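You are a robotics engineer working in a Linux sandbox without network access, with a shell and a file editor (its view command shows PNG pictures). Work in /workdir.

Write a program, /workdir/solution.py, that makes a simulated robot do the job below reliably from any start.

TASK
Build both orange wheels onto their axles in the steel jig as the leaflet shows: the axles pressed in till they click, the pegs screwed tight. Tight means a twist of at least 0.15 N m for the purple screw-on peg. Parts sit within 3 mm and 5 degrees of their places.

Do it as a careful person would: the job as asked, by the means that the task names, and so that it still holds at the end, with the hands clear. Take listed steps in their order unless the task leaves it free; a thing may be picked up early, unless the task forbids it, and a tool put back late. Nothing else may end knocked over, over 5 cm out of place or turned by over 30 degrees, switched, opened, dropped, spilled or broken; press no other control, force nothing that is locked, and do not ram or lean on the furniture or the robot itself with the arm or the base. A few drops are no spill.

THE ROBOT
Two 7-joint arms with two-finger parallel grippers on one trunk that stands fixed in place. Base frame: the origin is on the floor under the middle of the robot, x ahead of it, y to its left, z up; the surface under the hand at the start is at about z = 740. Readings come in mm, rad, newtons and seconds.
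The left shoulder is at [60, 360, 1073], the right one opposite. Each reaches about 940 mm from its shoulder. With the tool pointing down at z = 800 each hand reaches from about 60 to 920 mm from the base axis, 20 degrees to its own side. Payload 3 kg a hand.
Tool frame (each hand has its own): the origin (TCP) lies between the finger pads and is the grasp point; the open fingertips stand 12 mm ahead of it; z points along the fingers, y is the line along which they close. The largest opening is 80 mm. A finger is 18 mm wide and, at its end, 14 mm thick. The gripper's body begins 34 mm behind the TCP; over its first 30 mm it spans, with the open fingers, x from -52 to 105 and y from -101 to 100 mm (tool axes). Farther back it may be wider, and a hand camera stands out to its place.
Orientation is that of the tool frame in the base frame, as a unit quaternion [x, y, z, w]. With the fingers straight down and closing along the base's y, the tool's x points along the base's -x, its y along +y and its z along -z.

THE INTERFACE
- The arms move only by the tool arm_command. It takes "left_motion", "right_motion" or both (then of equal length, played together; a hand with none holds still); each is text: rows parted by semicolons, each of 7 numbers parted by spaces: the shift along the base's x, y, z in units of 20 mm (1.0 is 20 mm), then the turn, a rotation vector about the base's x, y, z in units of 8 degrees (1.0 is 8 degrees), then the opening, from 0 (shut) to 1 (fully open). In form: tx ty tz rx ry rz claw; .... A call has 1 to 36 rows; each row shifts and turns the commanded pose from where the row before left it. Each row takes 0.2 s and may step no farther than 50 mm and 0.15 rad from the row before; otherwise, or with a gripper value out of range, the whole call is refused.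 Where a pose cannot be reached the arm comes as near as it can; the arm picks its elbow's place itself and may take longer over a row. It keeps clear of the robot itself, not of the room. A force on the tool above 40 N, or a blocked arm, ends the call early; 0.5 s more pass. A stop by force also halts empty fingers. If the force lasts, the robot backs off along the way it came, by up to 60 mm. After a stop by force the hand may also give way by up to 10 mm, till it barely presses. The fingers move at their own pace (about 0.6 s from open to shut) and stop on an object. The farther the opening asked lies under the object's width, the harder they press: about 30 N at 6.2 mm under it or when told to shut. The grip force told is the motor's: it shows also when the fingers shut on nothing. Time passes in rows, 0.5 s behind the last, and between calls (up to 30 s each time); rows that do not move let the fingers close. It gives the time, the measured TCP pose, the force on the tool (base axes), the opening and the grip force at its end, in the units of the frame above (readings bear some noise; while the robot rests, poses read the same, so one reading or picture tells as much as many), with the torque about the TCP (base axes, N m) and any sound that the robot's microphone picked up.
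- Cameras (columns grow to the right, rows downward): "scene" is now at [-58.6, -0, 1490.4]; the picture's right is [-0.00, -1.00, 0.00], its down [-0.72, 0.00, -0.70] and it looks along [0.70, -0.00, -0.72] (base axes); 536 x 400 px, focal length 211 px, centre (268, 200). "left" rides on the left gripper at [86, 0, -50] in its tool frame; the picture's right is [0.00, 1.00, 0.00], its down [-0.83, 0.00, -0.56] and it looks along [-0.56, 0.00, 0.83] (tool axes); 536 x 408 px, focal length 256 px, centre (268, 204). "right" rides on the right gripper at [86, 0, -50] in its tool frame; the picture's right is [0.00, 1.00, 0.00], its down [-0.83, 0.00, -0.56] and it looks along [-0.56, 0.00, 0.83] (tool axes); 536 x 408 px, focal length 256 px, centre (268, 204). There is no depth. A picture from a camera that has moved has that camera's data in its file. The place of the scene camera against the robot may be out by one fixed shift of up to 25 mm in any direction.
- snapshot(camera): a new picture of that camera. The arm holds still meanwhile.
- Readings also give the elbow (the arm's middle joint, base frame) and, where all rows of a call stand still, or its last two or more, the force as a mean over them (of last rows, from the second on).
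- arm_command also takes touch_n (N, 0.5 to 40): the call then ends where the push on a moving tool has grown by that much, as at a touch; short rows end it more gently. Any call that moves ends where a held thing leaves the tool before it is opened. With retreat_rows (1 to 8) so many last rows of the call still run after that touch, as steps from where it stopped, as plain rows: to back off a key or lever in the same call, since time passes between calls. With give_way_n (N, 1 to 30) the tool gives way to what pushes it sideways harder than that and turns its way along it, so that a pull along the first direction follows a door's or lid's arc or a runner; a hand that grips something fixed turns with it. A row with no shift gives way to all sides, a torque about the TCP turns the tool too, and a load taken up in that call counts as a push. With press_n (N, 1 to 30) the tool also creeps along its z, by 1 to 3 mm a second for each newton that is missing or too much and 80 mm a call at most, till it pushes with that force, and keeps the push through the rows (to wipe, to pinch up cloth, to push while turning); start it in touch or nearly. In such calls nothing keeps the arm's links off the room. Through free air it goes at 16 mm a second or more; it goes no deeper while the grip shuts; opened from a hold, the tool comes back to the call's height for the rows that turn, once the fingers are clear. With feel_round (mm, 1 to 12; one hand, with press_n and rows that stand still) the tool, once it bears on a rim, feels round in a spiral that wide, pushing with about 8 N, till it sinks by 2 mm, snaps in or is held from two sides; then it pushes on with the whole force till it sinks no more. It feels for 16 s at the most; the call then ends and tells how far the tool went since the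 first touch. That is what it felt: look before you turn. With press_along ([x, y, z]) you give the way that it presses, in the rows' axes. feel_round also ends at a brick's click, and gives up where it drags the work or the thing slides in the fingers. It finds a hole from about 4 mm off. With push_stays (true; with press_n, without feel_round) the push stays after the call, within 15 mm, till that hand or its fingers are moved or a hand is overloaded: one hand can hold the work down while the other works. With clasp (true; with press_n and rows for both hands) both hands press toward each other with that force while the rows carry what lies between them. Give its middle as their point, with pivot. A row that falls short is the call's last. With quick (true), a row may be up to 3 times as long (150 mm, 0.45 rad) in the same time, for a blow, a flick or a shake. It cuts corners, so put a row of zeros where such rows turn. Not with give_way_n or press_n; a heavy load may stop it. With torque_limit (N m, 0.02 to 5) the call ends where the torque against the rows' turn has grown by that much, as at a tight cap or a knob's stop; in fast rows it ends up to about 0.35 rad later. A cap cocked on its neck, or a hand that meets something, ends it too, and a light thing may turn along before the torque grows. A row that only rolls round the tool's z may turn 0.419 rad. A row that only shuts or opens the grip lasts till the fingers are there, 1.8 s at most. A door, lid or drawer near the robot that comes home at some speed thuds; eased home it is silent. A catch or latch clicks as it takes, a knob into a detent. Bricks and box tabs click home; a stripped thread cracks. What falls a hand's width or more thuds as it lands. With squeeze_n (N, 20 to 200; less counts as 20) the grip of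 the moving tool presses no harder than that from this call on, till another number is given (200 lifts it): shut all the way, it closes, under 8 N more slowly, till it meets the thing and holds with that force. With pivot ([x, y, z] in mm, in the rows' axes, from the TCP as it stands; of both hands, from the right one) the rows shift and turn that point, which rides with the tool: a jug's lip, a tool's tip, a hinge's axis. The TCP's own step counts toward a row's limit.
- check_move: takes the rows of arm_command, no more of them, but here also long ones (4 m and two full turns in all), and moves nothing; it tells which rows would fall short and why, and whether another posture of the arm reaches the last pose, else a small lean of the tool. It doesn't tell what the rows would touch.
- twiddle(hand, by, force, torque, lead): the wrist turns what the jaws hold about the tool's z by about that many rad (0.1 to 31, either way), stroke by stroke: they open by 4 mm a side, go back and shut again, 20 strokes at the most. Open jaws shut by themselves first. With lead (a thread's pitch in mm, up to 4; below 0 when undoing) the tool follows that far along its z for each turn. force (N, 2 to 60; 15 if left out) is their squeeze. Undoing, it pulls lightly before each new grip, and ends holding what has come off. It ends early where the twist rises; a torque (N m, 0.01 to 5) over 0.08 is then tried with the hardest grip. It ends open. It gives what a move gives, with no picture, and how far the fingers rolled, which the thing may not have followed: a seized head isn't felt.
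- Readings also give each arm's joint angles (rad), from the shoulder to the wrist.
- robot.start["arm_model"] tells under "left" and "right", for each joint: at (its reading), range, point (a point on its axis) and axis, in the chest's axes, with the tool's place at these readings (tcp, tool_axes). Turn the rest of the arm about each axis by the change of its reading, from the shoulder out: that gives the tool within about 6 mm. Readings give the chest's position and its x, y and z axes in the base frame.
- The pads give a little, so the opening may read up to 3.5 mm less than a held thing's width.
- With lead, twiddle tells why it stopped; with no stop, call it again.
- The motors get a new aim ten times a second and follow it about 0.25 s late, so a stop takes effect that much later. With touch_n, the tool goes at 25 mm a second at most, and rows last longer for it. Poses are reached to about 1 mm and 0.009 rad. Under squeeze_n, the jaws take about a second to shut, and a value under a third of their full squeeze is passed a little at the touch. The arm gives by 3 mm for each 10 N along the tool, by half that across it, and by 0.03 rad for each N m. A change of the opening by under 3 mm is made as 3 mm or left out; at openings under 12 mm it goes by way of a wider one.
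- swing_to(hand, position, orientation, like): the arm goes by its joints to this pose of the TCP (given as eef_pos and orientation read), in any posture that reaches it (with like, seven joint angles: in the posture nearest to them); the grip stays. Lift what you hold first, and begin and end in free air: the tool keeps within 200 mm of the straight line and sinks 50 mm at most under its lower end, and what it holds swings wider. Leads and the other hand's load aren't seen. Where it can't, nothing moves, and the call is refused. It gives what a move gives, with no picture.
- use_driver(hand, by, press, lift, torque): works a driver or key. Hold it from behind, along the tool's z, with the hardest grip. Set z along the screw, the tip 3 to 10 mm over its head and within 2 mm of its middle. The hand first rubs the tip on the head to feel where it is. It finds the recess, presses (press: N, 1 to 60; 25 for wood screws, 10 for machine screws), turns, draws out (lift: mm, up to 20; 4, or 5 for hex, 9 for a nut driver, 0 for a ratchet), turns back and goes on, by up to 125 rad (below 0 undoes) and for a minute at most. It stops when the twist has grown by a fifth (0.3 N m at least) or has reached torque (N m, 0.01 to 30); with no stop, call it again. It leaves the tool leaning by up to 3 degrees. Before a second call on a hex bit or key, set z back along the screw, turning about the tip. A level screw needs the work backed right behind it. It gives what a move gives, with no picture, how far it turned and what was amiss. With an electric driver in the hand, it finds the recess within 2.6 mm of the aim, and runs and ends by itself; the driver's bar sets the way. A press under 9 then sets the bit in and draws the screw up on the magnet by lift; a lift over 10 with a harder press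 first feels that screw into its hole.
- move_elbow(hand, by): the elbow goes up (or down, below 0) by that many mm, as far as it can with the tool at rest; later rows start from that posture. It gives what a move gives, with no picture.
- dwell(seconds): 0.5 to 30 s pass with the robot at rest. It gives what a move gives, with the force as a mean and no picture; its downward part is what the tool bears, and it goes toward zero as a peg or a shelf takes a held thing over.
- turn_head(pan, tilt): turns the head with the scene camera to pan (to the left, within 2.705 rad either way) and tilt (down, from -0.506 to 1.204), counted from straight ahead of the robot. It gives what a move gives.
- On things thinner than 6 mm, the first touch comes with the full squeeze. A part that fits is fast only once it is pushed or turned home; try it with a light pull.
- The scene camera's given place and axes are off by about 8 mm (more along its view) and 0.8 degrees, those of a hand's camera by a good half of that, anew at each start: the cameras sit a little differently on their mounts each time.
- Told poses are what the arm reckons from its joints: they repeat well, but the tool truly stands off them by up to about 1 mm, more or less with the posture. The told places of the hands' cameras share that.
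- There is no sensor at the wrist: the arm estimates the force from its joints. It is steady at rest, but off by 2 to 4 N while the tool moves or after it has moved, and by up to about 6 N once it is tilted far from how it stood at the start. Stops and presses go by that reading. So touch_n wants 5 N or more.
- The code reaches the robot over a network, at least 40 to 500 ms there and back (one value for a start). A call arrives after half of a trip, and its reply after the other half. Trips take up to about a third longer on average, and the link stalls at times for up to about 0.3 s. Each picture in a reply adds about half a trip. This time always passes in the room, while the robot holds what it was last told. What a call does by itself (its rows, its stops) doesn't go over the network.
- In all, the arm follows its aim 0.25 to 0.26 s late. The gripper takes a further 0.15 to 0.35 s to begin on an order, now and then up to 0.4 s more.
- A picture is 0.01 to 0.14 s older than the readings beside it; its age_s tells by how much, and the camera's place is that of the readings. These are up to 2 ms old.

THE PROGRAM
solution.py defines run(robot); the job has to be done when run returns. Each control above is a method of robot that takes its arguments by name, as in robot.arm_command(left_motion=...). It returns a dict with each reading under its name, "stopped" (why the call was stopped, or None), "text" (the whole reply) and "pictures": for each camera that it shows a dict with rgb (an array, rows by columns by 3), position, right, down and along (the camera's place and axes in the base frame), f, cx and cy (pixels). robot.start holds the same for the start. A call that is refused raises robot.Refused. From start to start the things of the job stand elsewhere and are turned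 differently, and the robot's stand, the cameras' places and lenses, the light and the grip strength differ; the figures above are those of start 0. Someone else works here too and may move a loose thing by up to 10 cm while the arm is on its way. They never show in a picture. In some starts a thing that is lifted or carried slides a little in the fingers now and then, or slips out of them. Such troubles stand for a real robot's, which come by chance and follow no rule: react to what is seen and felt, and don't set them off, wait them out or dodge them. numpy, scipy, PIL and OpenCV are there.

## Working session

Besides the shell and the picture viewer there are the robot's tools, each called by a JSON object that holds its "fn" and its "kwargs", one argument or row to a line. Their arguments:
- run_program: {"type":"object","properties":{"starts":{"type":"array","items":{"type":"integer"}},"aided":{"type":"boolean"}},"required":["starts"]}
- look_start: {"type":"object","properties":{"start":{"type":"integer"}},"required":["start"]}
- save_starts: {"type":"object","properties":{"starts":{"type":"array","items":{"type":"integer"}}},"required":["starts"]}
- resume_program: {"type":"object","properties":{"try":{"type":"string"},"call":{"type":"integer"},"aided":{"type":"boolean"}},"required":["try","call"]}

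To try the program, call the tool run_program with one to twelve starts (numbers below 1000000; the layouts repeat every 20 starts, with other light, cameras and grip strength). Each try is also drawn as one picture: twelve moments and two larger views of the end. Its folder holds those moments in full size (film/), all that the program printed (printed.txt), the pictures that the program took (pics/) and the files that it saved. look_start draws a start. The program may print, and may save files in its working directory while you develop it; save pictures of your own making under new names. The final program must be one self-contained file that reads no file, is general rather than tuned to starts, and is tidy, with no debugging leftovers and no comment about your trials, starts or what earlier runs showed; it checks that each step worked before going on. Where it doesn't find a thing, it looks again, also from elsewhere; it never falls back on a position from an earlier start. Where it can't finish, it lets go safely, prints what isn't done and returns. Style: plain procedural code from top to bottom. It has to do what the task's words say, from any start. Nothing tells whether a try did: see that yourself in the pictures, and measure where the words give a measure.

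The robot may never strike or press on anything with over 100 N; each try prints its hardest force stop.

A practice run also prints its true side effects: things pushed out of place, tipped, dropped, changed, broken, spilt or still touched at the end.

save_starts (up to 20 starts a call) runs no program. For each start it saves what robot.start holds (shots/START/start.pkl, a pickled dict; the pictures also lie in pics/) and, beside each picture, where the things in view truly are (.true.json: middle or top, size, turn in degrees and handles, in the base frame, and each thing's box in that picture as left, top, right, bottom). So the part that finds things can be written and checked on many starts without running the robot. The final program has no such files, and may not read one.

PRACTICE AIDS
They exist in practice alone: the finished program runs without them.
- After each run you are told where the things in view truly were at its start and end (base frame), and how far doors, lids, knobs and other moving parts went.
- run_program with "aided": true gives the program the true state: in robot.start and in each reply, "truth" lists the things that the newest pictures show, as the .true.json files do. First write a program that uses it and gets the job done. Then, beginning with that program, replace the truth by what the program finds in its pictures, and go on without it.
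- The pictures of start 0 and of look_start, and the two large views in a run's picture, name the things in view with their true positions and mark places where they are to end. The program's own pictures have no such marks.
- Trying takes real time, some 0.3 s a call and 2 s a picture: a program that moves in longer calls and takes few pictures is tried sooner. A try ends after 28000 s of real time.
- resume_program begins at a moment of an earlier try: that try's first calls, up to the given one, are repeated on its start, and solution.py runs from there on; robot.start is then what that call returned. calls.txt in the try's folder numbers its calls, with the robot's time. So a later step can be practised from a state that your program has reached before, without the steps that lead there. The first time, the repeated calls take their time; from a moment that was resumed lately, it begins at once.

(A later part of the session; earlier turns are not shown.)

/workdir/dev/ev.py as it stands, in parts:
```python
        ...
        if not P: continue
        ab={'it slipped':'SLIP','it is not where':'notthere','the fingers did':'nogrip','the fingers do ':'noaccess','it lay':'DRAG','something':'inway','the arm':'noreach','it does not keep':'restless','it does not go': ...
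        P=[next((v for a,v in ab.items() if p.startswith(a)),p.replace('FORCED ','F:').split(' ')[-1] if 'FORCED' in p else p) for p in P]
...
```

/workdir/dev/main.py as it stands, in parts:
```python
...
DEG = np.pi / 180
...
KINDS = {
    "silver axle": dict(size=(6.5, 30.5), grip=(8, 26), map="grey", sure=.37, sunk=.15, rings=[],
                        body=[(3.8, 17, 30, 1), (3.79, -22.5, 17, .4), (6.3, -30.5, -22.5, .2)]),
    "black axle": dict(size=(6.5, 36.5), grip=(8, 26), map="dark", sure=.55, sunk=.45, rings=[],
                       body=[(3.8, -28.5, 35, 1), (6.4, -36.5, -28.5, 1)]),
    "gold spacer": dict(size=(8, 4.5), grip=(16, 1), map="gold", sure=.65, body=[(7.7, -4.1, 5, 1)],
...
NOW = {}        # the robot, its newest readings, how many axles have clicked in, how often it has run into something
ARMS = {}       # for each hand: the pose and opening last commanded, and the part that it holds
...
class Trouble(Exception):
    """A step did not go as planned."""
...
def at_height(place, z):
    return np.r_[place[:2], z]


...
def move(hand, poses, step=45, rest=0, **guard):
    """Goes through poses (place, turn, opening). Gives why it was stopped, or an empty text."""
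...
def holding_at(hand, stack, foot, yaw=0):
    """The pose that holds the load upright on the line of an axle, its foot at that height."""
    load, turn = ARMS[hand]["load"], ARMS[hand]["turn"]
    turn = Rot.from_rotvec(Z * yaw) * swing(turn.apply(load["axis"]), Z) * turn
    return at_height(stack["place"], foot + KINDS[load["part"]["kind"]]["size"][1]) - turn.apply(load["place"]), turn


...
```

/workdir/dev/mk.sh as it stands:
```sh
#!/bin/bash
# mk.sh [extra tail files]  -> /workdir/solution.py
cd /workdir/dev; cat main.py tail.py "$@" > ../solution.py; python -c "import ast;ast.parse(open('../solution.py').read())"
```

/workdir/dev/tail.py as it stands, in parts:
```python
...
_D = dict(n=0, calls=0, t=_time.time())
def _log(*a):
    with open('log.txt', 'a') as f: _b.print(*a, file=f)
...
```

```bash
cd /workdir/dev && sed -i "s/'it is not where':'notthere'/'it is not where':'notthere','it does not show':'notthere'/" ev.py && python ev.py 014 015 | cut -c1-170 | tail -40; cat > drop2.py <<'E'


# ---- forced drops, at random ----
_put_on, _screw, _build, _clear = put_on, screw_tight, build_in, clear_hands
def _plan():
    if 'plan' not in _D:
        r = np.random.default_rng(_D['noise'])
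        _D['plan'] = {int(k): (round(r.uniform(.05, .9), 2), int(r.choice([0, 0, 15, -15, 30]))) for k in r.choice(np.arange(1, _LAST + 1), _COUNT, replace=False)}
    return _D['plan']
def put_on(hand, stack, seat):
    part = ARMS[hand]['load']['part']; plan = _plan()
    if _D['k'] in plan and not part.get('tested'):
        part['tested'] = True; share, tilt = plan[_D['k']]
        if part['kind'] == 'wheel': tilt = 0
        arm = ARMS[hand]; goal, turn = holding_at(hand, stack, stack['tip'] + 12 - 30 * ('axle' in part['kind']))
        top = at_height(arm['place'], goal[2]); gap = KINDS[part['kind']]['grip'][0] + 4
        at = top + share * (goal - top)
        print('FORCED', part['kind'], '%s/%s' % (share, tilt))
        move(hand, [(top, arm['turn'], 0), (at, arm['turn'] * Rot.from_rotvec(Y * tilt * DEG), 0)], 35)
        part.update(place=at, lost=True); arm['load'] = None
        move(hand, [(at + Z * 10 + (goal - top) * .1 * (.9 > share > .1), arm['turn'], gap)], 8)
        raise Trouble('dropped')
    return _put_on(hand, stack, seat)
def screw_tight(stack, peg, seat): pass
def build_in(stack, kind, seat):
    _D['k'] = _D.get('k', 0) + 1
    if _D['k'] > max(_plan()): raise Trouble('test over')
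    if stack.get('dead'): _log('== build_in (<dead [0 0]> %s 0.0)' % kind); return
    try: return _build(stack, kind, seat)
    except Trouble as t:
        print('GIVEN UP', t); stack['dead'] = True; NOW['clicks'] += 'axle' in kind; _clear()
def print(*a):
    _log('PRINT', *a)
    if 'GIVEN' in str(a): _b.print(*a)
_LAST, _COUNT = 8, 5
E
./mk.sh drop2.py
```

```text
67 1 silver axle v13-157 0.8/0 nottherex9 nogrip notthere nogrip GIVENUP | at ['692 62 794.5/0'] setdown 0
67 2 black axle v158-161 0/0 | at ['801 196 788.5/0'] setdown 0
68 1 silver axle v13-24 0.03/0 | at ['797 -66 798.5/0'] setdown 0
68 2 black axle v25-52 0.03/0 inway notgoon nottherex2 GIVENUP | at ['797 240 804.5/0'] setdown 5
68 3 gold spacer v53-54 0.8/0 noaccessx13 GIVENUP | at ['670 178 768.5/0'] setdown 0
69 1 silver axle v13-69 0.55/25 nottherex4 noreachx6 DRAG noreachx2 GIVENUP | at ['812 -64 757.5/93'] setdown 0
69 4 red spacer v74-75 0.8/0 noaccessx13 GIVENUP | at ['718 -111 771.5/0'] setdown 0
70 1 silver axle v13-56 0.95/0 nottherex2 GIVENUP | at ['584 -41 769./93'] setdown 0
70 2 black axle v57-81 0.95/0 noreachx2 DRAG noreachx2 DRAG inway noreach DRAG noreachx2 DRAG noreach GIVENUP | at ['776 -111 745./92'] setdown 0
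71 1 silver axle v13-161 0/10 nottherex7 DRAG nottherex5 GIVENUP | at ['729 -221 766./111'] setdown 0
71 16 peg v182-192 0.95/0 | at ['578 -305 775./0'] setdown 0
77 10 wheel v38-39 GIVENUP | at [] setdown 0
77 16 peg v66-71 noreach | at [] setdown 0
79 15 peg v53-68 SLIP | at ['382 4 756.5/90'] setdown 3
62 1 silver axle v13-26 0.05/20 | at ['755 -85 757.5/93'] setdown 2
62 2 black axle v27-236 0.05/-20 DRAGx2 restlessx13 GIVENUP | at ['676 118 757.5/92'] setdown 0
63 1 silver axle v13-26 0.08/-25 | at ['723 -111 757.5/93'] setdown 2
63 2 black axle v27-44 0.08/20 inway | at ['767 172 757.5/92'] setdown 2
64 1 silver axle v13-29 0.3/25 | at ['675 -90 757./93'] setdown 3
64 2 black axle v30-64 0.015/0 DRAGx3 | at ['725 171 765.5/106'] setdown 3
64 3 gold spacer v65-76 0.15/70 inway DRAG | at ['590 158 759.5/90'] setdown 0
65 1 silver axle v15-28 0.15/25 | at ['851 -26 757.5/93'] setdown 2
65 2 black axle v29-42 0.55/0 | at ['812 110 757.5/92'] setdown 2
66 1 silver axle v13-23 0.55/0 | at ['661 60 757.5/93'] setdown 1
66 2 black axle v24-34 0.3/25 | at ['678 161 757.5/92'] setdown 1
67 1 silver axle v13-30 0.015/0 | at ['822 -144 766./111'] setdown 2
67 2 black axle v31-38 0.12/0 | at ['781 160 788.5/0'] setdown 0
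67 7 core tube v51-223 0.55/0 inway DRAG restlessx2 DRAGx3 nottherex3 restlessx5 GIVENUP | at ['653 221 757.5/90'] setdown 0
67 8 core tube v224-255 0.8/0 DRAGx2 noaccess noreach noaccess noreach noaccess noreach GIVENUP | at ['657 -74 769./0'] setdown 0
68 1 silver axle v13-228 0.03/0 notthere nogrip restlessx13 GIVENUP | at ['797 -66 798.5/0'] setdown 0
68 2 black axle v229-236 0.03/0 | at ['797 240 804.5/0'] setdown 0
69 1 silver axle v13-48 0.55/25 SLIP nottherex2 | at ['815 -68 757.5/93'] setdown 3
69 4 red spacer v54-66 0.8/0 DRAG noaccessx14 GIVENUP | at ['719 -113 771.5/0'] setdown 0
70 11 bearing v41-65 0.55/0 GIVENUP | at [] setdown 0
70 12 bearing v66-90 0.6/0 GIVENUP | at [] setdown 0
71 1 silver axle v13-26 0/10 noreach | at ['728 -218 765.5/111'] setdown 2
71 2 black axle v27-40 0/10 | at ['733 83 765.5/106'] setdown 2
77 2 black axle v15-16 GIVENUP | at [] setdown 0
77 10 wheel v38-39 GIVENUP | at [] setdown 0
77 16 peg v70-79 0/0 GIVENUP | at ['719 -443 775./0'] setdown 0
```

{"fn": "run_program", "kwargs": {
  "starts": [180,181,182,183,184,185,186,187,188,189,190,191],
  "aided": true
}}

```text
start 180: the program ran to its end; ended at 521 s after 265 calls; force stops 0; side effects: none; picture: runs/022_start180/film.png
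truly, at the start (base frame, mm): short gold spacer middle [596.0, 231.0, 764.0], turned -90.0 degrees; blue wheel bearing middle [521.0, 231.0, 763.0], turned -90.0 degrees; short gold spacer middle [596.0, -159.0, 764.0], turned -90.0 degrees; blue wheel bearing middle [521.0, 301.0, 763.0], turned -90.0 degrees; silver core tube middle [521.0, 371.0, 765.0], turned -90.0 degrees; orange scooter wheel middle [696.0, 316.0, 774.0], turned -90.0 degrees; long red spacer middle [596.0, 301.0, 767.0], turned -90.0 degrees; blue wheel bearing middle [521.0, -159.0, 763.0], turned -90.0 degrees; long red spacer middle [596.0, -229.0, 767.0], turned -90.0 degrees; blue wheel bearing middle [521.0, -229.0, 763.0], turned -90.0 degrees; silver core tube middle [521.0, -299.0, 765.0], turned -90.0 degrees; orange scooter wheel middle [696.0, -244.0, 774.0], turned -90.0 degrees; silver short axle middle [701.0, -124.0, 782.0], turned -90.0 degrees; purple screw-on peg middle [683.0, 411.0, 775.0], turned 31.0 degrees; black long axle middle [701.0, 196.0, 788.0], turned -90.0 degrees; purple screw-on peg middle [579.0, -314.0, 775.0], turned 171.0 degrees
truly, at the end (base frame, mm): short gold spacer middle [566.0, 106.0, 787.0], turned -38.0 degrees; blue wheel bearing middle [521.0, 231.0, 763.0], turned -90.0 degrees; short gold spacer middle [596.0, -159.0, 764.0], turned -90.0 degrees; blue wheel bearing middle [566.0, 106.0, 795.0], turned -108.0 degrees; silver core tube middle [566.0, 106.0, 804.0], turned -90.0 degrees; orange scooter wheel middle [696.0, 316.0, 774.0], turned -90.0 degrees; long red spacer middle [596.0, 301.0, 767.0], turned -90.0 degrees; blue wheel bearing middle [521.0, -159.0, 763.0], turned -90.0 degrees; long red spacer middle [566.0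, -34.0, 791.0], turned -75.0 degrees; blue wheel bearing middle [566.0, -34.0, 802.0], turned -90.0 degrees; orange scooter wheel middle [696.0, -244.0, 774.0], turned -90.0 degrees; silver short axle middle [566.0, 106.0, 805.0], turned -89.0 degrees; purple screw-on peg middle [683.0, 411.0, 775.0], turned 31.0 degrees; black long axle middle [566.0, -34.0, 811.0], turned 27.0 degrees; purple screw-on peg middle [579.0, -314.0, 775.0], turned 171.0 degrees; teal t-shirt middle [726.0, -488.0, 775.0], its own corners (two of the hem, then the upper outer ends) [[731.0, -407.0, 742.0], [749.0, -483.0, 741.0], [628.0, -504.0, 741.0], [799.0, -427.0, 743.0]], the middle of its top edge [674.0, -580.0, 742.0], 17% lying open

start 181: the program ran to its end; ended at 946 s after 412 calls; force stops 0; side effects: none; picture: runs/022_start181/film.png
truly, at the start (base frame, mm): short gold spacer middle [646.0, 231.0, 764.0], turned -90.0 degrees; blue wheel bearing middle [571.0, 231.0, 763.0], turned -90.0 degrees; short gold spacer middle [646.0, -159.0, 764.0], turned -90.0 degrees; blue wheel bearing middle [571.0, 301.0, 763.0], turned -90.0 degrees; silver core tube middle [571.0, 371.0, 765.0], turned -90.0 degrees; orange scooter wheel middle [746.0, 316.0, 774.0], turned -90.0 degrees; long red spacer middle [646.0, 301.0, 767.0], turned -90.0 degrees; blue wheel bearing middle [571.0, -159.0, 763.0], turned -90.0 degrees; long red spacer middle [646.0, -229.0, 767.0], turned -90.0 degrees; blue wheel bearing middle [571.0, -229.0, 763.0], turned -90.0 degrees; silver core tube middle [571.0, -299.0, 765.0], turned -90.0 degrees; orange scooter wheel middle [746.0, -244.0, 774.0], turned -90.0 degrees; silver short axle middle [751.0, -124.0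, 782.0], turned -90.0 degrees; purple screw-on peg middle [588.0, 409.0, 775.0], turned -175.0 degrees; black long axle middle [751.0, 196.0, 788.0], turned -90.0 degrees; purple screw-on peg middle [634.0, -342.0, 775.0], turned 150.0 degrees
truly, at the end (base frame, mm): blue wheel bearing middle [571.0, 231.0, 763.0], turned -90.0 degrees; short gold spacer middle [646.0, -159.0, 764.0], turned -90.0 degrees; silver core tube middle [616.0, 106.0, 804.0], turned 29.0 degrees; orange scooter wheel middle [746.0, 316.0, 774.0], turned -90.0 degrees; long red spacer middle [646.0, 301.0, 767.0], turned -90.0 degrees; blue wheel bearing middle [571.0, -159.0, 763.0], turned -90.0 degrees; orange scooter wheel middle [746.0, -244.0, 774.0], turned -90.0 degrees; purple screw-on peg middle [588.0, 409.0, 775.0], turned -175.0 degrees; purple screw-on peg middle [634.0, -342.0, 775.0], turned 150.0 degrees; teal t-shirt middle [776.0, -488.0, 775.0], its own corners (two of the hem, then the upper outer ends) [[781.0, -407.0, 742.0], [799.0, -483.0, 741.0], [678.0, -504.0, 741.0], [849.0, -427.0, 743.0]], the middle of its top edge [724.0, -580.0, 742.0], 17% lying open; steel wheel jig middle [616.0, 36.0, 767.0], turned -90.0 degrees; wheel board middle [666.0, 36.0, 754.0], turned -90.0 degrees

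start 182: the program ran to its end; ended at 632 s after 295 calls; force stops 0; side effects: none; picture: runs/022_start182/film.png
truly, at the start (base frame, mm): short gold spacer middle [646.0, 231.0, 764.0], turned -90.0 degrees; blue wheel bearing middle [571.0, 231.0, 763.0], turned -90.0 degrees; short gold spacer middle [646.0, -159.0, 764.0], turned -90.0 degrees; blue wheel bearing middle [571.0, 301.0, 763.0], turned -90.0 degrees; silver core tube middle [571.0, 371.0, 765.0], turned -90.0 degrees; orange scooter wheel middle [746.0, 316.0, 774.0], turned -90.0 degrees; long red spacer middle [646.0, 301.0, 767.0], turned -90.0 degrees; blue wheel bearing middle [571.0, -159.0, 763.0], turned -90.0 degrees; long red spacer middle [646.0, -229.0, 767.0], turned -90.0 degrees; blue wheel bearing middle [571.0, -229.0, 763.0], turned -90.0 degrees; silver core tube middle [571.0, -299.0, 765.0], turned -90.0 degrees; orange scooter wheel middle [746.0, -244.0, 774.0], turned -90.0 degrees; silver short axle middle [751.0, -124.0, 782.0], turned -90.0 degrees; purple screw-on peg middle [525.0, 340.0, 775.0], turned -80.0 degrees; black long axle middle [751.0, 196.0, 788.0], turned -90.0 degrees; purple screw-on peg middle [646.0, -299.0, 775.0], turned -90.0 degrees
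truly, at the end (base frame, mm): blue wheel bearing middle [571.0, 231.0, 763.0], turned -90.0 degrees; short gold spacer middle [646.0, -159.0, 764.0], turned -90.0 degrees; blue wheel bearing middle [616.0, 106.0, 795.0], turned -96.0 degrees; silver core tube middle [616.0, 106.0, 804.0], turned -129.0 degrees; orange scooter wheel middle [746.0, 316.0, 774.0], turned -90.0 degrees; long red spacer middle [646.0, 301.0, 767.0], turned -90.0 degrees; blue wheel bearing middle [571.0, -160.0, 763.0], turned -89.0 degrees; long red spacer middle [616.0, -34.0, 791.0], turned 134.0 degrees; blue wheel bearing middle [616.0, -34.0, 802.0], turned 102.0 degrees; silver core tube middle [571.0, -299.0, 765.0], turned -90.0 degrees; orange scooter wheel middle [746.0, -244.0, 774.0], turned -90.0 degrees; silver short axle middle [616.0, 106.0, 805.0], turned -90.0 degrees; purple screw-on peg middle [525.0, 340.0, 775.0], turned -80.0 degrees; black long axle middle [616.0, -34.0, 811.0], turned 20.0 degrees; purple screw-on peg middle [646.0, -299.0, 775.0], turned -90.0 degrees; teal t-shirt middle [776.0, -488.0, 775.0], its own corners (two of the hem, then the upper outer ends) [[781.0, -407.0, 742.0], [799.0, -483.0, 741.0], [678.0, -504.0, 741.0], [849.0, -427.0, 743.0]], the middle of its top edge [724.0, -580.0, 742.0], 17% lying open

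start 183: the program ran to its end; ended at 451 s after 210 calls; force stops 2, the hardest at 40 N; side effects: none; picture: runs/022_start183/film.png
truly, at the start (base frame, mm): short gold spacer middle [646.0, 231.0, 764.0], turned -90.0 degrees; blue wheel bearing middle [571.0, 231.0, 763.0], turned -90.0 degrees; short gold spacer middle [646.0, -159.0, 764.0], turned -90.0 degrees; blue wheel bearing middle [571.0, 301.0, 763.0], turned -90.0 degrees; silver core tube middle [571.0, 371.0, 765.0], turned -90.0 degrees; orange scooter wheel middle [746.0, 316.0, 774.0], turned -90.0 degrees; long red spacer middle [646.0, 301.0, 767.0], turned -90.0 degrees; blue wheel bearing middle [571.0, -159.0, 763.0], turned -90.0 degrees; long red spacer middle [646.0, -229.0, 767.0], turned -90.0 degrees; blue wheel bearing middle [571.0, -229.0, 763.0], turned -90.0 degrees; silver core tube middle [571.0, -299.0, 765.0], turned -90.0 degrees; orange scooter wheel middle [746.0, -244.0, 774.0], turned -90.0 degrees; silver short axle middle [751.0, -124.0, 782.0], turned -90.0 degrees; purple screw-on peg middle [707.0, 135.0, 775.0], turned 33.0 degrees; black long axle middle [751.0, 196.0, 788.0], turned -90.0 degrees; purple screw-on peg middle [646.0, -299.0, 775.0], turned -90.0 degrees
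truly, at the end (base frame, mm): short gold spacer middle [617.0, 106.0, 787.0], turned -134.0 degrees; short gold spacer middle [646.0, -159.0, 764.0], turned -90.0 degrees; blue wheel bearing middle [617.0, 106.0, 795.0], turned -83.0 degrees; silver core tube middle [617.0, 106.0, 804.0], turned -78.0 degrees; orange scooter wheel middle [747.0, 316.0, 774.0], turned -90.0 degrees; blue wheel bearing middle [571.0, -159.0, 763.0], turned -90.0 degrees; long red spacer middle [646.0, -229.0, 767.0], turned -90.0 degrees; blue wheel bearing middle [571.0, -229.0, 763.0], turned -90.0 degrees; silver core tube middle [571.0, -299.0, 765.0], turned -90.0 degrees; orange scooter wheel middle [746.0, -244.0, 774.0], turned -90.0 degrees; silver short axle middle [617.0, 106.0, 805.0], turned -89.0 degrees; purple screw-on peg middle [708.0, 135.0, 775.0], turned 33.0 degrees; black long axle middle [645.0, 127.0, 769.0], turned 73.0 degrees; purple screw-on peg middle [646.0, -299.0, 775.0], turned -90.0 degrees; teal t-shirt middle [776.0, -488.0, 775.0], its own corners (two of the hem, then the upper outer ends) [[781.0, -407.0, 742.0], [799.0, -483.0, 741.0], [678.0, -504.0, 741.0], [849.0, -427.0, 743.0]], the middle of its top edge [724.0, -580.0, 742.0], 17% lying open; steel wheel jig middle [617.0, 36.0, 767.0], turned -90.0 degrees
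GIVEN UP the black axle does not get onto the black axle

start 184: the program ran to its end; ended at 534 s after 266 calls; force stops 1, the hardest at 40 N; side effects: none; picture: runs/022_start184/film.png
truly, at the start (base frame, mm): short gold spacer middle [596.0, 181.0, 764.0], turned -90.0 degrees; short gold spacer middle [596.0, -209.0, 764.0], turned -90.0 degrees; orange scooter wheel middle [696.0, 266.0, 774.0], turned -90.0 degrees; long red spacer middle [596.0, 251.0, 767.0], turned -90.0 degrees; blue wheel bearing middle [521.0, -209.0, 763.0], turned -90.0 degrees; long red spacer middle [596.0, -279.0, 767.0], turned -90.0 degrees; blue wheel bearing middle [521.0, -279.0, 763.0], turned -90.0 degrees; silver core tube middle [521.0, -349.0, 765.0], turned -90.0 degrees; orange scooter wheel middle [696.0, -294.0, 774.0], turned -90.0 degrees; silver short axle middle [701.0, -174.0, 782.0], turned -90.0 degrees; purple screw-on peg middle [693.0, 92.0, 775.0], turned 50.0 degrees; black long axle middle [701.0, 146.0, 788.0], turned -90.0 degrees; purple screw-on peg middle [635.0, -392.0, 775.0], turned -74.0 degrees; steel wheel jig middle [566.0, -14.0, 767.0], turned -90.0 degrees; wheel board middle [616.0, -14.0, 754.0], turned -90.0 degrees; wheel leaflet middle [878.0, -14.0, 873.0], turned -90.0 degrees
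truly, at the end (base frame, mm): short gold spacer middle [566.0, 56.0, 787.0], turned -82.0 degrees; blue wheel bearing middle [521.0, 181.0, 763.0], turned -90.0 degrees; short gold spacer middle [596.0, -209.0, 764.0], turned -90.0 degrees; blue wheel bearing middle [566.0, 56.0, 795.0], turned -89.0 degrees; silver core tube middle [566.0, 56.0, 804.0], turned -77.0 degrees; orange scooter wheel middle [696.0, 266.0, 774.0], turned -90.0 degrees; long red spacer middle [596.0, 251.0, 767.0], turned -90.0 degrees; blue wheel bearing middle [521.0, -209.0, 763.0], turned -90.0 degrees; long red spacer middle [550.0, -113.0, 772.0], turned -126.0 degrees; blue wheel bearing middle [521.0, -279.0, 763.0], turned -90.0 degrees; silver core tube middle [522.0, -349.0, 765.0], turned -90.0 degrees; orange scooter wheel middle [696.0, -294.0, 774.0], turned -90.0 degrees; silver short axle middle [566.0, 56.0, 805.0], turned -89.0 degrees; purple screw-on peg middle [693.0, 92.0, 775.0], turned 50.0 degrees; purple screw-on peg middle [635.0, -392.0, 775.0], turned -74.0 degrees; teal t-shirt middle [726.0, -538.0, 775.0], its own corners (two of the hem, then the upper outer ends) [[731.0, -457.0, 742.0], [749.0, -533.0, 741.0], [628.0, -554.0, 741.0], [799.0, -477.0, 743.0]], the middle of its top edge [674.0, -630.0, 742.0], 17% lying open
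GIVEN UP the red spacer does not get onto the black axle

start 185: the program ran to its end; ended at 616 s after 284 calls; force stops 0; side effects: none; picture: runs/022_start185/film.png
truly, at the start (base frame, mm): short gold spacer middle [746.0, 281.0, 764.0], turned -90.0 degrees; blue wheel bearing middle [671.0, 281.0, 763.0], turned -90.0 degrees; short gold spacer middle [746.0, -109.0, 764.0], turned -90.0 degrees; blue wheel bearing middle [671.0, 351.0, 763.0], turned -90.0 degrees; silver core tube middle [671.0, 421.0, 765.0], turned -90.0 degrees; orange scooter wheel middle [846.0, 366.0, 774.0], turned -90.0 degrees; long red spacer middle [746.0, 351.0, 767.0], turned -90.0 degrees; blue wheel bearing middle [671.0, -109.0, 763.0], turned -90.0 degrees; long red spacer middle [746.0, -179.0, 767.0], turned -90.0 degrees; blue wheel bearing middle [671.0, -179.0, 763.0], turned -90.0 degrees; silver core tube middle [671.0, -249.0, 765.0], turned -90.0 degrees; orange scooter wheel middle [846.0, -194.0, 774.0], turned -90.0 degrees; silver short axle middle [851.0, -74.0, 782.0], turned -90.0 degrees; purple screw-on peg middle [842.0, 505.0, 757.0], turned 176.0 degrees; black long axle middle [851.0, 246.0, 788.0], turned -90.0 degrees; purple screw-on peg middle [746.0, -249.0, 775.0], turned -90.0 degrees
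truly, at the end (base frame, mm): short gold spacer middle [715.0, 156.0, 787.0], turned -92.0 degrees; blue wheel bearing middle [671.0, 281.0, 763.0], turned -90.0 degrees; short gold spacer middle [746.0, -109.0, 764.0], turned -90.0 degrees; blue wheel bearing middle [715.0, 156.0, 795.0], turned -88.0 degrees; silver core tube middle [715.0, 156.0, 804.0], turned -86.0 degrees; orange scooter wheel middle [846.0, 366.0, 774.0], turned -90.0 degrees; blue wheel bearing middle [671.0, -109.0, 763.0], turned -90.0 degrees; long red spacer middle [716.0, 17.0, 791.0], turned 92.0 degrees; blue wheel bearing middle [716.0, 17.0, 802.0], turned -94.0 degrees; orange scooter wheel middle [846.0, -194.0, 774.0], turned -90.0 degrees; silver short axle middle [715.0, 157.0, 805.0], turned -88.0 degrees; purple screw-on peg middle [842.0, 505.0, 757.0], turned 176.0 degrees; black long axle middle [716.0, 17.0, 811.0], turned -89.0 degrees; purple screw-on peg middle [746.0, -249.0, 775.0], turned -90.0 degrees; teal t-shirt middle [876.0, -437.0, 775.0], its own corners (two of the hem, then the upper outer ends) [[881.0, -357.0, 742.0], [899.0, -433.0, 741.0], [778.0, -454.0, 741.0], [949.0, -377.0, 743.0]], the middle of its top edge [824.0, -530.0, 742.0], 17% lying open; steel wheel jig middle [715.0, 87.0, 767.0], turned -90.0 degrees

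start 186: the program ran to its end; ended at 828 s after 401 calls; force stops 0; side effects: none; picture: runs/022_start186/film.png
truly, at the start (base frame, mm): short gold spacer middle [596.0, 281.0, 764.0], turned -90.0 degrees; blue wheel bearing middle [521.0, 281.0, 763.0], turned -90.0 degrees; short gold spacer middle [596.0, -109.0, 764.0], turned -90.0 degrees; blue wheel bearing middle [521.0, 351.0, 763.0], turned -90.0 degrees; silver core tube middle [521.0, 421.0, 765.0], turned -90.0 degrees; orange scooter wheel middle [696.0, 366.0, 774.0], turned -90.0 degrees; long red spacer middle [596.0, 351.0, 767.0], turned -90.0 degrees; blue wheel bearing middle [521.0, -109.0, 763.0], turned -90.0 degrees; long red spacer middle [596.0, -179.0, 767.0], turned -90.0 degrees; orange scooter wheel middle [696.0, -194.0, 774.0], turned -90.0 degrees; silver short axle middle [701.0, -74.0, 782.0], turned -90.0 degrees; purple screw-on peg middle [658.0, 196.0, 775.0], turned -83.0 degrees; black long axle middle [701.0, 246.0, 788.0], turned -90.0 degrees; purple screw-on peg middle [642.0, -338.0, 757.0], turned -176.0 degrees; teal t-shirt middle [726.0, -438.0, 775.0], its own corners (two of the hem, then the upper outer ends) [[731.0, -357.0, 742.0], [749.0, -433.0, 741.0], [628.0, -454.0, 741.0], [799.0, -377.0, 743.0]], the middle of its top edge [674.0, -530.0, 742.0], 17% lying open; steel wheel jig middle [566.0, 86.0, 767.0], turned -90.0 degrees
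truly, at the end (base frame, mm): short gold spacer middle [566.0, 156.0, 787.0], turned -89.0 degrees; blue wheel bearing middle [526.0, 279.0, 766.0], turned -95.0 degrees; short gold spacer middle [596.0, -109.0, 764.0], turned -90.0 degrees; blue wheel bearing middle [566.0, 156.0, 795.0], turned -89.0 degrees; silver core tube middle [566.0, 156.0, 804.0], turned -119.0 degrees; orange scooter wheel middle [696.0, 366.0, 774.0], turned -90.0 degrees; blue wheel bearing middle [521.0, -110.0, 763.0], turned -91.0 degrees; long red spacer middle [566.0, 16.0, 791.0], turned -90.0 degrees; blue wheel bearing middle [566.0, 16.0, 802.0], turned -178.0 degrees; silver core tube middle [566.0, 16.0, 810.0], turned -69.0 degrees; orange scooter wheel middle [696.0, -194.0, 774.0], turned -90.0 degrees; silver short axle middle [566.0, 156.0, 805.0], turned 20.0 degrees; purple screw-on peg middle [658.0, 196.0, 775.0], turned -83.0 degrees; black long axle middle [566.0, 16.0, 811.0], turned -89.0 degrees; purple screw-on peg middle [642.0, -338.0, 757.0], turned -176.0 degrees; teal t-shirt middle [726.0, -438.0, 775.0], its own corners (two of the hem, then the upper outer ends) [[731.0, -357.0, 742.0], [749.0, -433.0, 741.0], [628.0, -454.0, 741.0], [799.0, -377.0, 743.0]], the middle of its top edge [674.0, -530.0, 742.0], 17% lying open

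start 187: the program ran to its end; ended at 405 s after 194 calls; force stops 0; side effects: none; picture: runs/022_start187/film.png
truly, at the start (base frame, mm): short gold spacer middle [696.0, 231.0, 764.0], turned -90.0 degrees; blue wheel bearing middle [621.0, 231.0, 763.0], turned -90.0 degrees; short gold spacer middle [696.0, -159.0, 764.0], turned -90.0 degrees; blue wheel bearing middle [621.0, 301.0, 763.0], turned -90.0 degrees; silver core tube middle [621.0, 371.0, 765.0], turned -90.0 degrees; orange scooter wheel middle [796.0, 316.0, 774.0], turned -90.0 degrees; long red spacer middle [696.0, 301.0, 767.0], turned -90.0 degrees; blue wheel bearing middle [621.0, -159.0, 763.0], turned -90.0 degrees; long red spacer middle [696.0, -229.0, 767.0], turned -90.0 degrees; blue wheel bearing middle [621.0, -229.0, 763.0], turned -90.0 degrees; silver core tube middle [621.0, -299.0, 765.0], turned -90.0 degrees; orange scooter wheel middle [796.0, -244.0, 774.0], turned -90.0 degrees; silver short axle middle [801.0, -124.0, 782.0], turned -90.0 degrees; purple screw-on peg middle [665.0, 395.0, 775.0], turned 16.0 degrees; black long axle middle [801.0, 196.0, 788.0], turned -90.0 degrees; purple screw-on peg middle [671.0, -299.0, 775.0], turned -56.0 degrees
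truly, at the end (base frame, mm): short gold spacer middle [650.0, 119.0, 768.0], turned -101.0 degrees; blue wheel bearing middle [621.0, 231.0, 763.0], turned -90.0 degrees; short gold spacer middle [696.0, -159.0, 764.0], turned -90.0 degrees; orange scooter wheel middle [796.0, 316.0, 774.0], turned -90.0 degrees; blue wheel bearing middle [621.0, -159.0, 763.0], turned -90.0 degrees; silver core tube middle [621.0, -299.0, 765.0], turned -90.0 degrees; orange scooter wheel middle [796.0, -244.0, 774.0], turned -90.0 degrees; silver short axle middle [666.0, 106.0, 805.0], turned -88.0 degrees; purple screw-on peg middle [665.0, 395.0, 775.0], turned 16.0 degrees; black long axle middle [666.0, -34.0, 811.0], turned -90.0 degrees; purple screw-on peg middle [671.0, -299.0, 775.0], turned -56.0 degrees; teal t-shirt middle [826.0, -488.0, 775.0], its own corners (two of the hem, then the upper outer ends) [[831.0, -407.0, 742.0], [849.0, -483.0, 741.0], [728.0, -504.0, 741.0], [899.0, -427.0, 743.0]], the middle of its top edge [774.0, -580.0, 742.0], 17% lying open; steel wheel jig middle [666.0, 36.0, 767.0], turned -90.0 degrees; wheel board middle [716.0, 36.0, 754.0], turned -90.0 degrees
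GIVEN UP the gold spacer does not get onto the silver axle

start 188: the program ran to its end; ended at 731 s after 352 calls; force stops 1, the hardest at 40 N; side effects: none; picture: runs/022_start188/film.png
truly, at the start (base frame, mm): short gold spacer middle [696.0, 281.0, 764.0], turned -90.0 degrees; blue wheel bearing middle [621.0, 281.0, 763.0], turned -90.0 degrees; short gold spacer middle [696.0, -109.0, 764.0], turned -90.0 degrees; blue wheel bearing middle [621.0, 351.0, 763.0], turned -90.0 degrees; silver core tube middle [621.0, 421.0, 765.0], turned -90.0 degrees; orange scooter wheel middle [796.0, 366.0, 774.0], turned -90.0 degrees; long red spacer middle [696.0, 351.0, 767.0], turned -90.0 degrees; blue wheel bearing middle [621.0, -109.0, 763.0], turned -90.0 degrees; long red spacer middle [696.0, -179.0, 767.0], turned -90.0 degrees; blue wheel bearing middle [621.0, -179.0, 763.0], turned -90.0 degrees; silver core tube middle [621.0, -249.0, 765.0], turned -90.0 degrees; orange scooter wheel middle [796.0, -194.0, 774.0], turned -90.0 degrees; silver short axle middle [801.0, -74.0, 782.0], turned -90.0 degrees; purple screw-on peg middle [675.0, 433.0, 775.0], turned 95.0 degrees; black long axle middle [801.0, 246.0, 788.0], turned -90.0 degrees; purple screw-on peg middle [822.0, -290.0, 775.0], turned -73.0 degrees
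truly, at the end (base frame, mm): blue wheel bearing middle [621.0, 281.0, 763.0], turned -90.0 degrees; short gold spacer middle [696.0, -109.0, 764.0], turned -90.0 degrees; blue wheel bearing middle [666.0, 156.0, 796.0], turned -90.0 degrees; orange scooter wheel middle [796.0, 366.0, 774.0], turned -90.0 degrees; blue wheel bearing middle [621.0, -109.0, 763.0], turned -90.0 degrees; long red spacer middle [666.0, 16.0, 791.0], turned -78.0 degrees; blue wheel bearing middle [666.0, 16.0, 802.0], turned -88.0 degrees; silver core tube middle [621.0, -249.0, 765.0], turned -90.0 degrees; orange scooter wheel middle [796.0, -194.0, 774.0], turned -90.0 degrees; silver short axle middle [666.0, 156.0, 805.0], turned -88.0 degrees; purple screw-on peg middle [675.0, 433.0, 775.0], turned 95.0 degrees; black long axle middle [666.0, 16.0, 811.0], turned 24.0 degrees; purple screw-on peg middle [822.0, -290.0, 775.0], turned -73.0 degrees; teal t-shirt middle [826.0, -438.0, 775.0], its own corners (two of the hem, then the upper outer ends) [[831.0, -357.0, 742.0], [849.0, -433.0, 741.0], [728.0, -454.0, 741.0], [899.0, -377.0, 743.0]], the middle of its top edge [774.0, -530.0, 742.0], 17% lying open; steel wheel jig middle [666.0, 86.0, 767.0], turned -90.0 degrees; wheel board middle [716.0, 86.0, 754.0], turned -90.0 degrees
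GIVEN UP the core tube does not get onto the silver axle

start 189: the program ran to its end; ended at 608 s after 327 calls; force stops 0; side effects: none; picture: runs/022_start189/film.png
truly, at the start (base frame, mm): short gold spacer middle [746.0, 181.0, 764.0], turned -90.0 degrees; blue wheel bearing middle [671.0, 181.0, 763.0], turned -90.0 degrees; short gold spacer middle [746.0, -209.0, 764.0], turned -90.0 degrees; blue wheel bearing middle [671.0, 251.0, 763.0], turned -90.0 degrees; silver core tube middle [671.0, 321.0, 765.0], turned -90.0 degrees; orange scooter wheel middle [846.0, 266.0, 774.0], turned -90.0 degrees; long red spacer middle [746.0, 251.0, 767.0], turned -90.0 degrees; blue wheel bearing middle [671.0, -209.0, 763.0], turned -90.0 degrees; long red spacer middle [746.0, -279.0, 767.0], turned -90.0 degrees; blue wheel bearing middle [671.0, -279.0, 763.0], turned -90.0 degrees; silver core tube middle [671.0, -349.0, 765.0], turned -90.0 degrees; orange scooter wheel middle [846.0, -294.0, 774.0], turned -90.0 degrees; silver short axle middle [851.0, -174.0, 782.0], turned -90.0 degrees; purple screw-on peg middle [746.0, 321.0, 775.0], turned -90.0 degrees; black long axle middle [851.0, 146.0, 788.0], turned -90.0 degrees; purple screw-on peg middle [746.0, -338.0, 775.0], turned 69.0 degrees
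truly, at the end (base frame, mm): short gold spacer middle [716.0, 56.0, 787.0], turned 90.0 degrees; blue wheel bearing middle [671.0, 181.0, 763.0], turned -90.0 degrees; short gold spacer middle [746.0, -209.0, 764.0], turned -90.0 degrees; blue wheel bearing middle [716.0, 56.0, 795.0], turned -90.0 degrees; silver core tube middle [716.0, 56.0, 804.0], turned -138.0 degrees; orange scooter wheel middle [846.0, 266.0, 774.0], turned -90.0 degrees; blue wheel bearing middle [671.0, -209.0, 763.0], turned -90.0 degrees; long red spacer middle [716.0, -83.0, 791.0], turned -89.0 degrees; blue wheel bearing middle [716.0, -84.0, 802.0], turned -90.0 degrees; orange scooter wheel middle [846.0, -294.0, 774.0], turned -90.0 degrees; silver short axle middle [716.0, 56.0, 805.0], turned 44.0 degrees; purple screw-on peg middle [746.0, 321.0, 775.0], turned -90.0 degrees; black long axle middle [716.0, -84.0, 811.0], turned -90.0 degrees; purple screw-on peg middle [746.0, -338.0, 775.0], turned 69.0 degrees; teal t-shirt middle [876.0, -537.0, 775.0], its own corners (two of the hem, then the upper outer ends) [[881.0, -457.0, 742.0], [899.0, -533.0, 741.0], [778.0, -554.0, 741.0], [949.0, -477.0, 743.0]], the middle of its top edge [824.0, -630.0, 742.0], 17% lying open; steel wheel jig middle [716.0, -14.0, 767.0], turned -90.0 degrees

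start 190: the program ran to its end; ended at 719 s after 361 calls; force stops 1, the hardest at 40 N; side effects: none; picture: runs/022_start190/film.png
truly, at the start (base frame, mm): short gold spacer middle [596.0, 131.0, 764.0], turned -90.0 degrees; short gold spacer middle [596.0, -259.0, 764.0], turned -90.0 degrees; orange scooter wheel middle [696.0, 216.0, 774.0], turned -90.0 degrees; long red spacer middle [596.0, 201.0, 767.0], turned -90.0 degrees; blue wheel bearing middle [521.0, -259.0, 763.0], turned -90.0 degrees; long red spacer middle [596.0, -329.0, 767.0], turned -90.0 degrees; blue wheel bearing middle [521.0, -329.0, 763.0], turned -90.0 degrees; silver core tube middle [521.0, -399.0, 765.0], turned -90.0 degrees; orange scooter wheel middle [696.0, -344.0, 774.0], turned -90.0 degrees; silver short axle middle [701.0, -224.0, 782.0], turned -90.0 degrees; purple screw-on peg middle [576.0, 266.0, 775.0], turned 142.0 degrees; black long axle middle [701.0, 96.0, 788.0], turned -90.0 degrees; purple screw-on peg middle [571.0, -420.0, 775.0], turned 124.0 degrees; steel wheel jig middle [566.0, -64.0, 767.0], turned -90.0 degrees; wheel board middle [616.0, -64.0, 754.0], turned -90.0 degrees; wheel leaflet middle [878.0, -64.0, 873.0], turned -90.0 degrees
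truly, at the end (base frame, mm): short gold spacer middle [596.0, -259.0, 764.0], turned -90.0 degrees; blue wheel bearing middle [566.0, 6.0, 795.0], turned -88.0 degrees; silver core tube middle [567.0, 6.0, 804.0], turned -11.0 degrees; orange scooter wheel middle [696.0, 216.0, 774.0], turned -90.0 degrees; blue wheel bearing middle [521.0, -259.0, 763.0], turned -90.0 degrees; long red spacer middle [566.0, -134.0, 791.0], turned -154.0 degrees; blue wheel bearing middle [566.0, -134.0, 802.0], turned -42.0 degrees; orange scooter wheel middle [696.0, -344.0, 774.0], turned -90.0 degrees; silver short axle middle [566.0, 6.0, 805.0], turned -91.0 degrees; purple screw-on peg middle [576.0, 266.0, 775.0], turned 142.0 degrees; black long axle middle [566.0, -134.0, 811.0], turned -97.0 degrees; purple screw-on peg middle [571.0, -420.0, 775.0], turned 124.0 degrees; teal t-shirt middle [726.0, -588.0, 775.0], its own corners (two of the hem, then the upper outer ends) [[731.0, -507.0, 742.0], [749.0, -583.0, 741.0], [628.0, -604.0, 741.0], [799.0, -527.0, 743.0]], the middle of its top edge [674.0, -680.0, 742.0], 17% lying open; steel wheel jig middle [566.0, -64.0, 767.0], turned -90.0 degrees; wheel board middle [616.0, -64.0, 754.0], turned -90.0 degrees

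start 191: the program ran to its end; ended at 453 s after 253 calls; force stops 0; side effects: none; picture: runs/022_start191/film.png
truly, at the start (base frame, mm): short gold spacer middle [596.0, 131.0, 764.0], turned -90.0 degrees; short gold spacer middle [596.0, -259.0, 764.0], turned -90.0 degrees; orange scooter wheel middle [696.0, 216.0, 774.0], turned -90.0 degrees; long red spacer middle [596.0, 201.0, 767.0], turned -90.0 degrees; blue wheel bearing middle [521.0, -259.0, 763.0], turned -90.0 degrees; long red spacer middle [596.0, -329.0, 767.0], turned -90.0 degrees; blue wheel bearing middle [521.0, -329.0, 763.0], turned -90.0 degrees; silver core tube middle [521.0, -399.0, 765.0], turned -90.0 degrees; orange scooter wheel middle [696.0, -344.0, 774.0], turned -90.0 degrees; silver short axle middle [701.0, -224.0, 782.0], turned -90.0 degrees; purple screw-on peg middle [514.0, 310.0, 775.0], turned -162.0 degrees; black long axle middle [701.0, 96.0, 788.0], turned -90.0 degrees; purple screw-on peg middle [674.0, -442.0, 775.0], turned 123.0 degrees; wheel leaflet middle [878.0, -64.0, 873.0], turned -90.0 degrees; wheel board middle [616.0, -64.0, 754.0], turned -90.0 degrees; steel wheel jig middle [566.0, -64.0, 767.0], turned -90.0 degrees
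truly, at the end (base frame, mm): short gold spacer middle [566.0, 6.0, 788.0], turned -90.0 degrees; short gold spacer middle [596.0, -259.0, 764.0], turned -90.0 degrees; blue wheel bearing middle [566.0, 6.0, 796.0], turned -23.0 degrees; orange scooter wheel middle [696.0, 216.0, 774.0], turned -90.0 degrees; blue wheel bearing middle [521.0, -259.0, 763.0], turned -90.0 degrees; long red spacer middle [566.0, -134.0, 791.0], turned 23.0 degrees; blue wheel bearing middle [545.0, -168.0, 767.0], turned -94.0 degrees; silver core tube middle [521.0, -399.0, 765.0], turned -90.0 degrees; orange scooter wheel middle [696.0, -344.0, 774.0], turned -90.0 degrees; silver short axle middle [566.0, 6.0, 805.0], turned -87.0 degrees; purple screw-on peg middle [514.0, 310.0, 775.0], turned -162.0 degrees; black long axle middle [566.0, -134.0, 811.0], turned -97.0 degrees; purple screw-on peg middle [674.0, -442.0, 775.0], turned 123.0 degrees; steel wheel jig middle [566.0, -64.0, 767.0], turned -90.0 degrees; wheel board middle [616.0, -64.0, 754.0], turned -90.0 degrees; teal t-shirt middle [726.0, -588.0, 775.0], its own corners (two of the hem, then the upper outer ends) [[731.0, -507.0, 742.0], [749.0, -583.0, 741.0], [628.0, -604.0, 741.0], [799.0, -527.0, 743.0]], the middle of its top edge [674.0, -680.0, 742.0], 17% lying open
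GIVEN UP the arm does not get there
GIVEN UP the core tube does not get onto the silver axle
```

```bash
cd /workdir/dev; python ev.py 022 | cut -c1-175; grep -n "passed its limit\|blocked" ../runs/022*/log.txt | sed 's/  */ /g' | cut -c1-220
```

```text
80 2 black axle v15-28 0.38/15 | at ['678 97 757.5/92'] setdown 2
80 3 gold spacer v29-40 0.89/-15 | at ['593 129 771.5/90'] setdown 1
80 4 red spacer v42-47 0.14/0 | at ['590 -193 759.5/0'] setdown 0
80 5 bearing v49-54 0.27/0 | at ['561 224 755.5/180'] setdown 0
80 8 core tube v62-69 0.32/0 | at ['536 -202 757./0'] setdown 0
81 4 red spacer v20-26 0.88/0 | at ['624 -178 759.5/180'] setdown 0
81 5 bearing v28-44 0.9/0 DRAG inwayx2 DRAG | at ['605 148 767.5/180'] setdown 0
81 6 bearing v46-64 0.76/-15 DRAGx2 inway DRAG | at ['608 -75 767.5/0'] setdown 0
81 7 core tube v66-102 0.87/-15 DRAG inwayx2 DRAG inwayx2 DRAG | at ['619 161 769./180'] setdown 2
81 8 core tube v104-114 0.72/0 | at ['603 -143 758./90'] setdown 1
82 2 black axle v15-25 0.59/0 | at ['712 58 757./92'] setdown 1
82 4 red spacer v29-38 0.9/30 | at ['595 -134 759.5/90'] setdown 1
82 5 bearing v40-60 0.76/0 DRAGx3 | at ['606 146 767.5/0'] setdown 0
82 6 bearing v62-67 0.29/30 | at ['626 -146 755.5/0'] setdown 0
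82 7 core tube v69-81 0.09/-15 DRAG | at ['577 347 757./0'] setdown 0
83 2 black axle v15-22 0.24/-15 noaccessx19 GIVENUP | at ['644 127 768.5/94'] setdown 0
83 3 gold spacer v23-36 0.52/-15 DRAG | at ['633 162 768.5/0'] setdown 1
83 5 bearing v38-43 0.54/30 | at ['590 189 755.5/0'] setdown 0
83 7 core tube v45-59 0.66/-15 SLIP | at ['604 187 757./0'] setdown 0
84 2 black axle v15-22 0.26/0 | at ['665 84 788.5/0'] setdown 0
84 3 gold spacer v23-55 0.56/0 noreachx3 notthere DRAG | at ['578 108 768.5/0'] setdown 0
84 4 red spacer v57-58 0.72/30 inway noreach noaccessx17 GIVENUP | at ['550 -113 771.5/90'] setdown 0
84 5 bearing v59-64 0.2/30 | at ['526 202 755.5/0'] setdown 0
84 7 core tube v66-73 0.85/30 SLIP | at ['531 204 757./0'] setdown 0
85 1 silver axle v15-22 0.26/0 | at ['815 -12 782.5/0'] setdown 0
85 3 gold spacer v25-30 0.24/-15 | at ['740 243 756.5/0'] setdown 0
85 4 red spacer v32-40 SLIP DRAG | at ['753 -152 759.5/90'] setdown 0
85 5 bearing v42-56 0.75/15 DRAGx2 | at ['703 200 767.5/0'] setdown 0
85 7 core tube v61-69 0.53/30 | at ['692 270 757./0'] setdown 0
85 8 core tube v71-78 0.41/0 | at ['692 -131 757./0'] setdown 0
86 1 silver axle v13-23 0.67/0 | at ['643 90 761./101'] setdown 1
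86 4 red spacer v29-34 0.53/0 | at ['580 -72 759.5/0'] setdown 0
86 6 bearing v39-45 0.63/30 | at ['496 -88 755.5/180'] setdown 0
86 7 core tube v47-103 0.47/15 nottherex2 inwayx2 DRAG inwayx2 DRAG | at ['538 280 758./90'] setdown 0
86 8 core tube v105-118 0.75/30 | at ['511 -16 758./90'] setdown 1
87 2 black axle v15-22 0.13/0 | at ['781 163 788.5/0'] setdown 0
87 3 gold spacer v23-46 0.77/0 DRAG noaccess DRAG noaccess notthere noaccessx14 GIVENUP | at ['671 131 768.5/0'] setdown 0
87 4 red spacer v47-52 0.44/30 | at ['675 -131 759.5/0'] setdown 0
88 2 black axle v15-28 0.65/15 | at ['743 84 761.5/99'] setdown 2
88 4 red spacer v32-40 0.87/0 | at ['663 -74 760./90'] setdown 1
88 5 bearing v42-47 0.55/0 | at ['646 239 759./21'] setdown 0
88 6 bearing v49-54 0.19/0 | at ['632 -130 755.5/0'] setdown 0
88 7 core tube v56-99 0.14/30 nottherex2 noreachx2 DRAG noreachx14 GIVENUP | at ['621 -249 765./0'] setdown 0
89 1 silver axle v13-32 0.6/0 SLIP | at ['805 -33 757./93'] setdown 3
89 3 gold spacer v35-40 0.06/0 | at ['745 157 756.5/180'] setdown 0
89 6 bearing v48-53 0.15/15 | at ['677 -240 755.5/0'] setdown 0
89 7 core tube v55-77 0.64/15 DRAG notthere | at ['688 141 758./90'] setdown 1
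89 8 core tube v79-91 0.05/0 DRAG | at ['673 -335 757./0'] setdown 0
90 4 red spacer v20-28 0.59/-15 | at ['572 -275 759.5/90'] setdown 1
90 5 bearing v30-35 0.17/30 | at ['525 157 755.5/0'] setdown 0
90 6 bearing v37-42 0.35/30 | at ['556 -244 755.5/180'] setdown 0
90 7 core tube v44-65 0.08/15 DRAG notthere | at ['511 251 758./90'] setdown 0
90 8 core tube v67-106 0.35/15 inway DRAG nottherex3 | at ['545 -276 758./90'] setdown 1
91 1 silver axle v13-20 0.35/0 | at ['648 -137 782.5/0'] setdown 0
91 4 red spacer v26-38 0.58/30 SLIP | at ['551 -261 759.5/90'] setdown 2
91 5 bearing v40-49 0.33/0 | at ['540 130 762./50'] setdown 1
91 6 bearing v51-54 0.79/30 noreach GIVENUP | at ['545 -168 767.5/0'] setdown 0
91 7 core tube v0-0 noreachx20 GIVENUP | at [] setdown 0
../runs/022_start183/log.txt:300:178 l [601.6 184.8 765.1] e [-2.5 -0.8 0.5] F [-2.9, 2.6, 1.3] g 14.5 el 261 t 390.3 716 the force on the tool passed its limit at 40 N (the readings
../runs/022_start183/log.txt:302:179 l [600.5 185.1 768.7] e [-15.5 80.5 -91.7] F [-1.7, -0.7, -1.0] g 11.0 foot [600.3 185.3 755.6] el 263 t 391.5 721 the force on the tool passed its limit at 40 N (the readings
../runs/022_start184/log.txt:269:205 l [ 553.2 -115.2 915.4] e [ 3. 2.9 18.6] F [-1.2, 0.4, -0.1] g 69.7 el 192 t 430.5 730 the force on the tool passed its limit at 40 N (the readings
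../runs/022_start188/log.txt:184:148 r {'touch_n': 6} [ 441.8 -185.4 752.7] e [0.3 0.2 0.2] F [-1.5, -1.1, -0.8] g 28.1 el -285 t 310.0 613 the force on the tool passed its limit at 40 N (the readings
../runs/022_start190/log.txt:430:351 r {'touch_n': 6} [ 335.4 -256. 754.2] e [-0.7 -0.5 -0.3] F [-0.6, -1.1, 0.1] g 24.2 el -212 t 699.8 1083 the force on the tool passed its limit at 40 N (the readings
```

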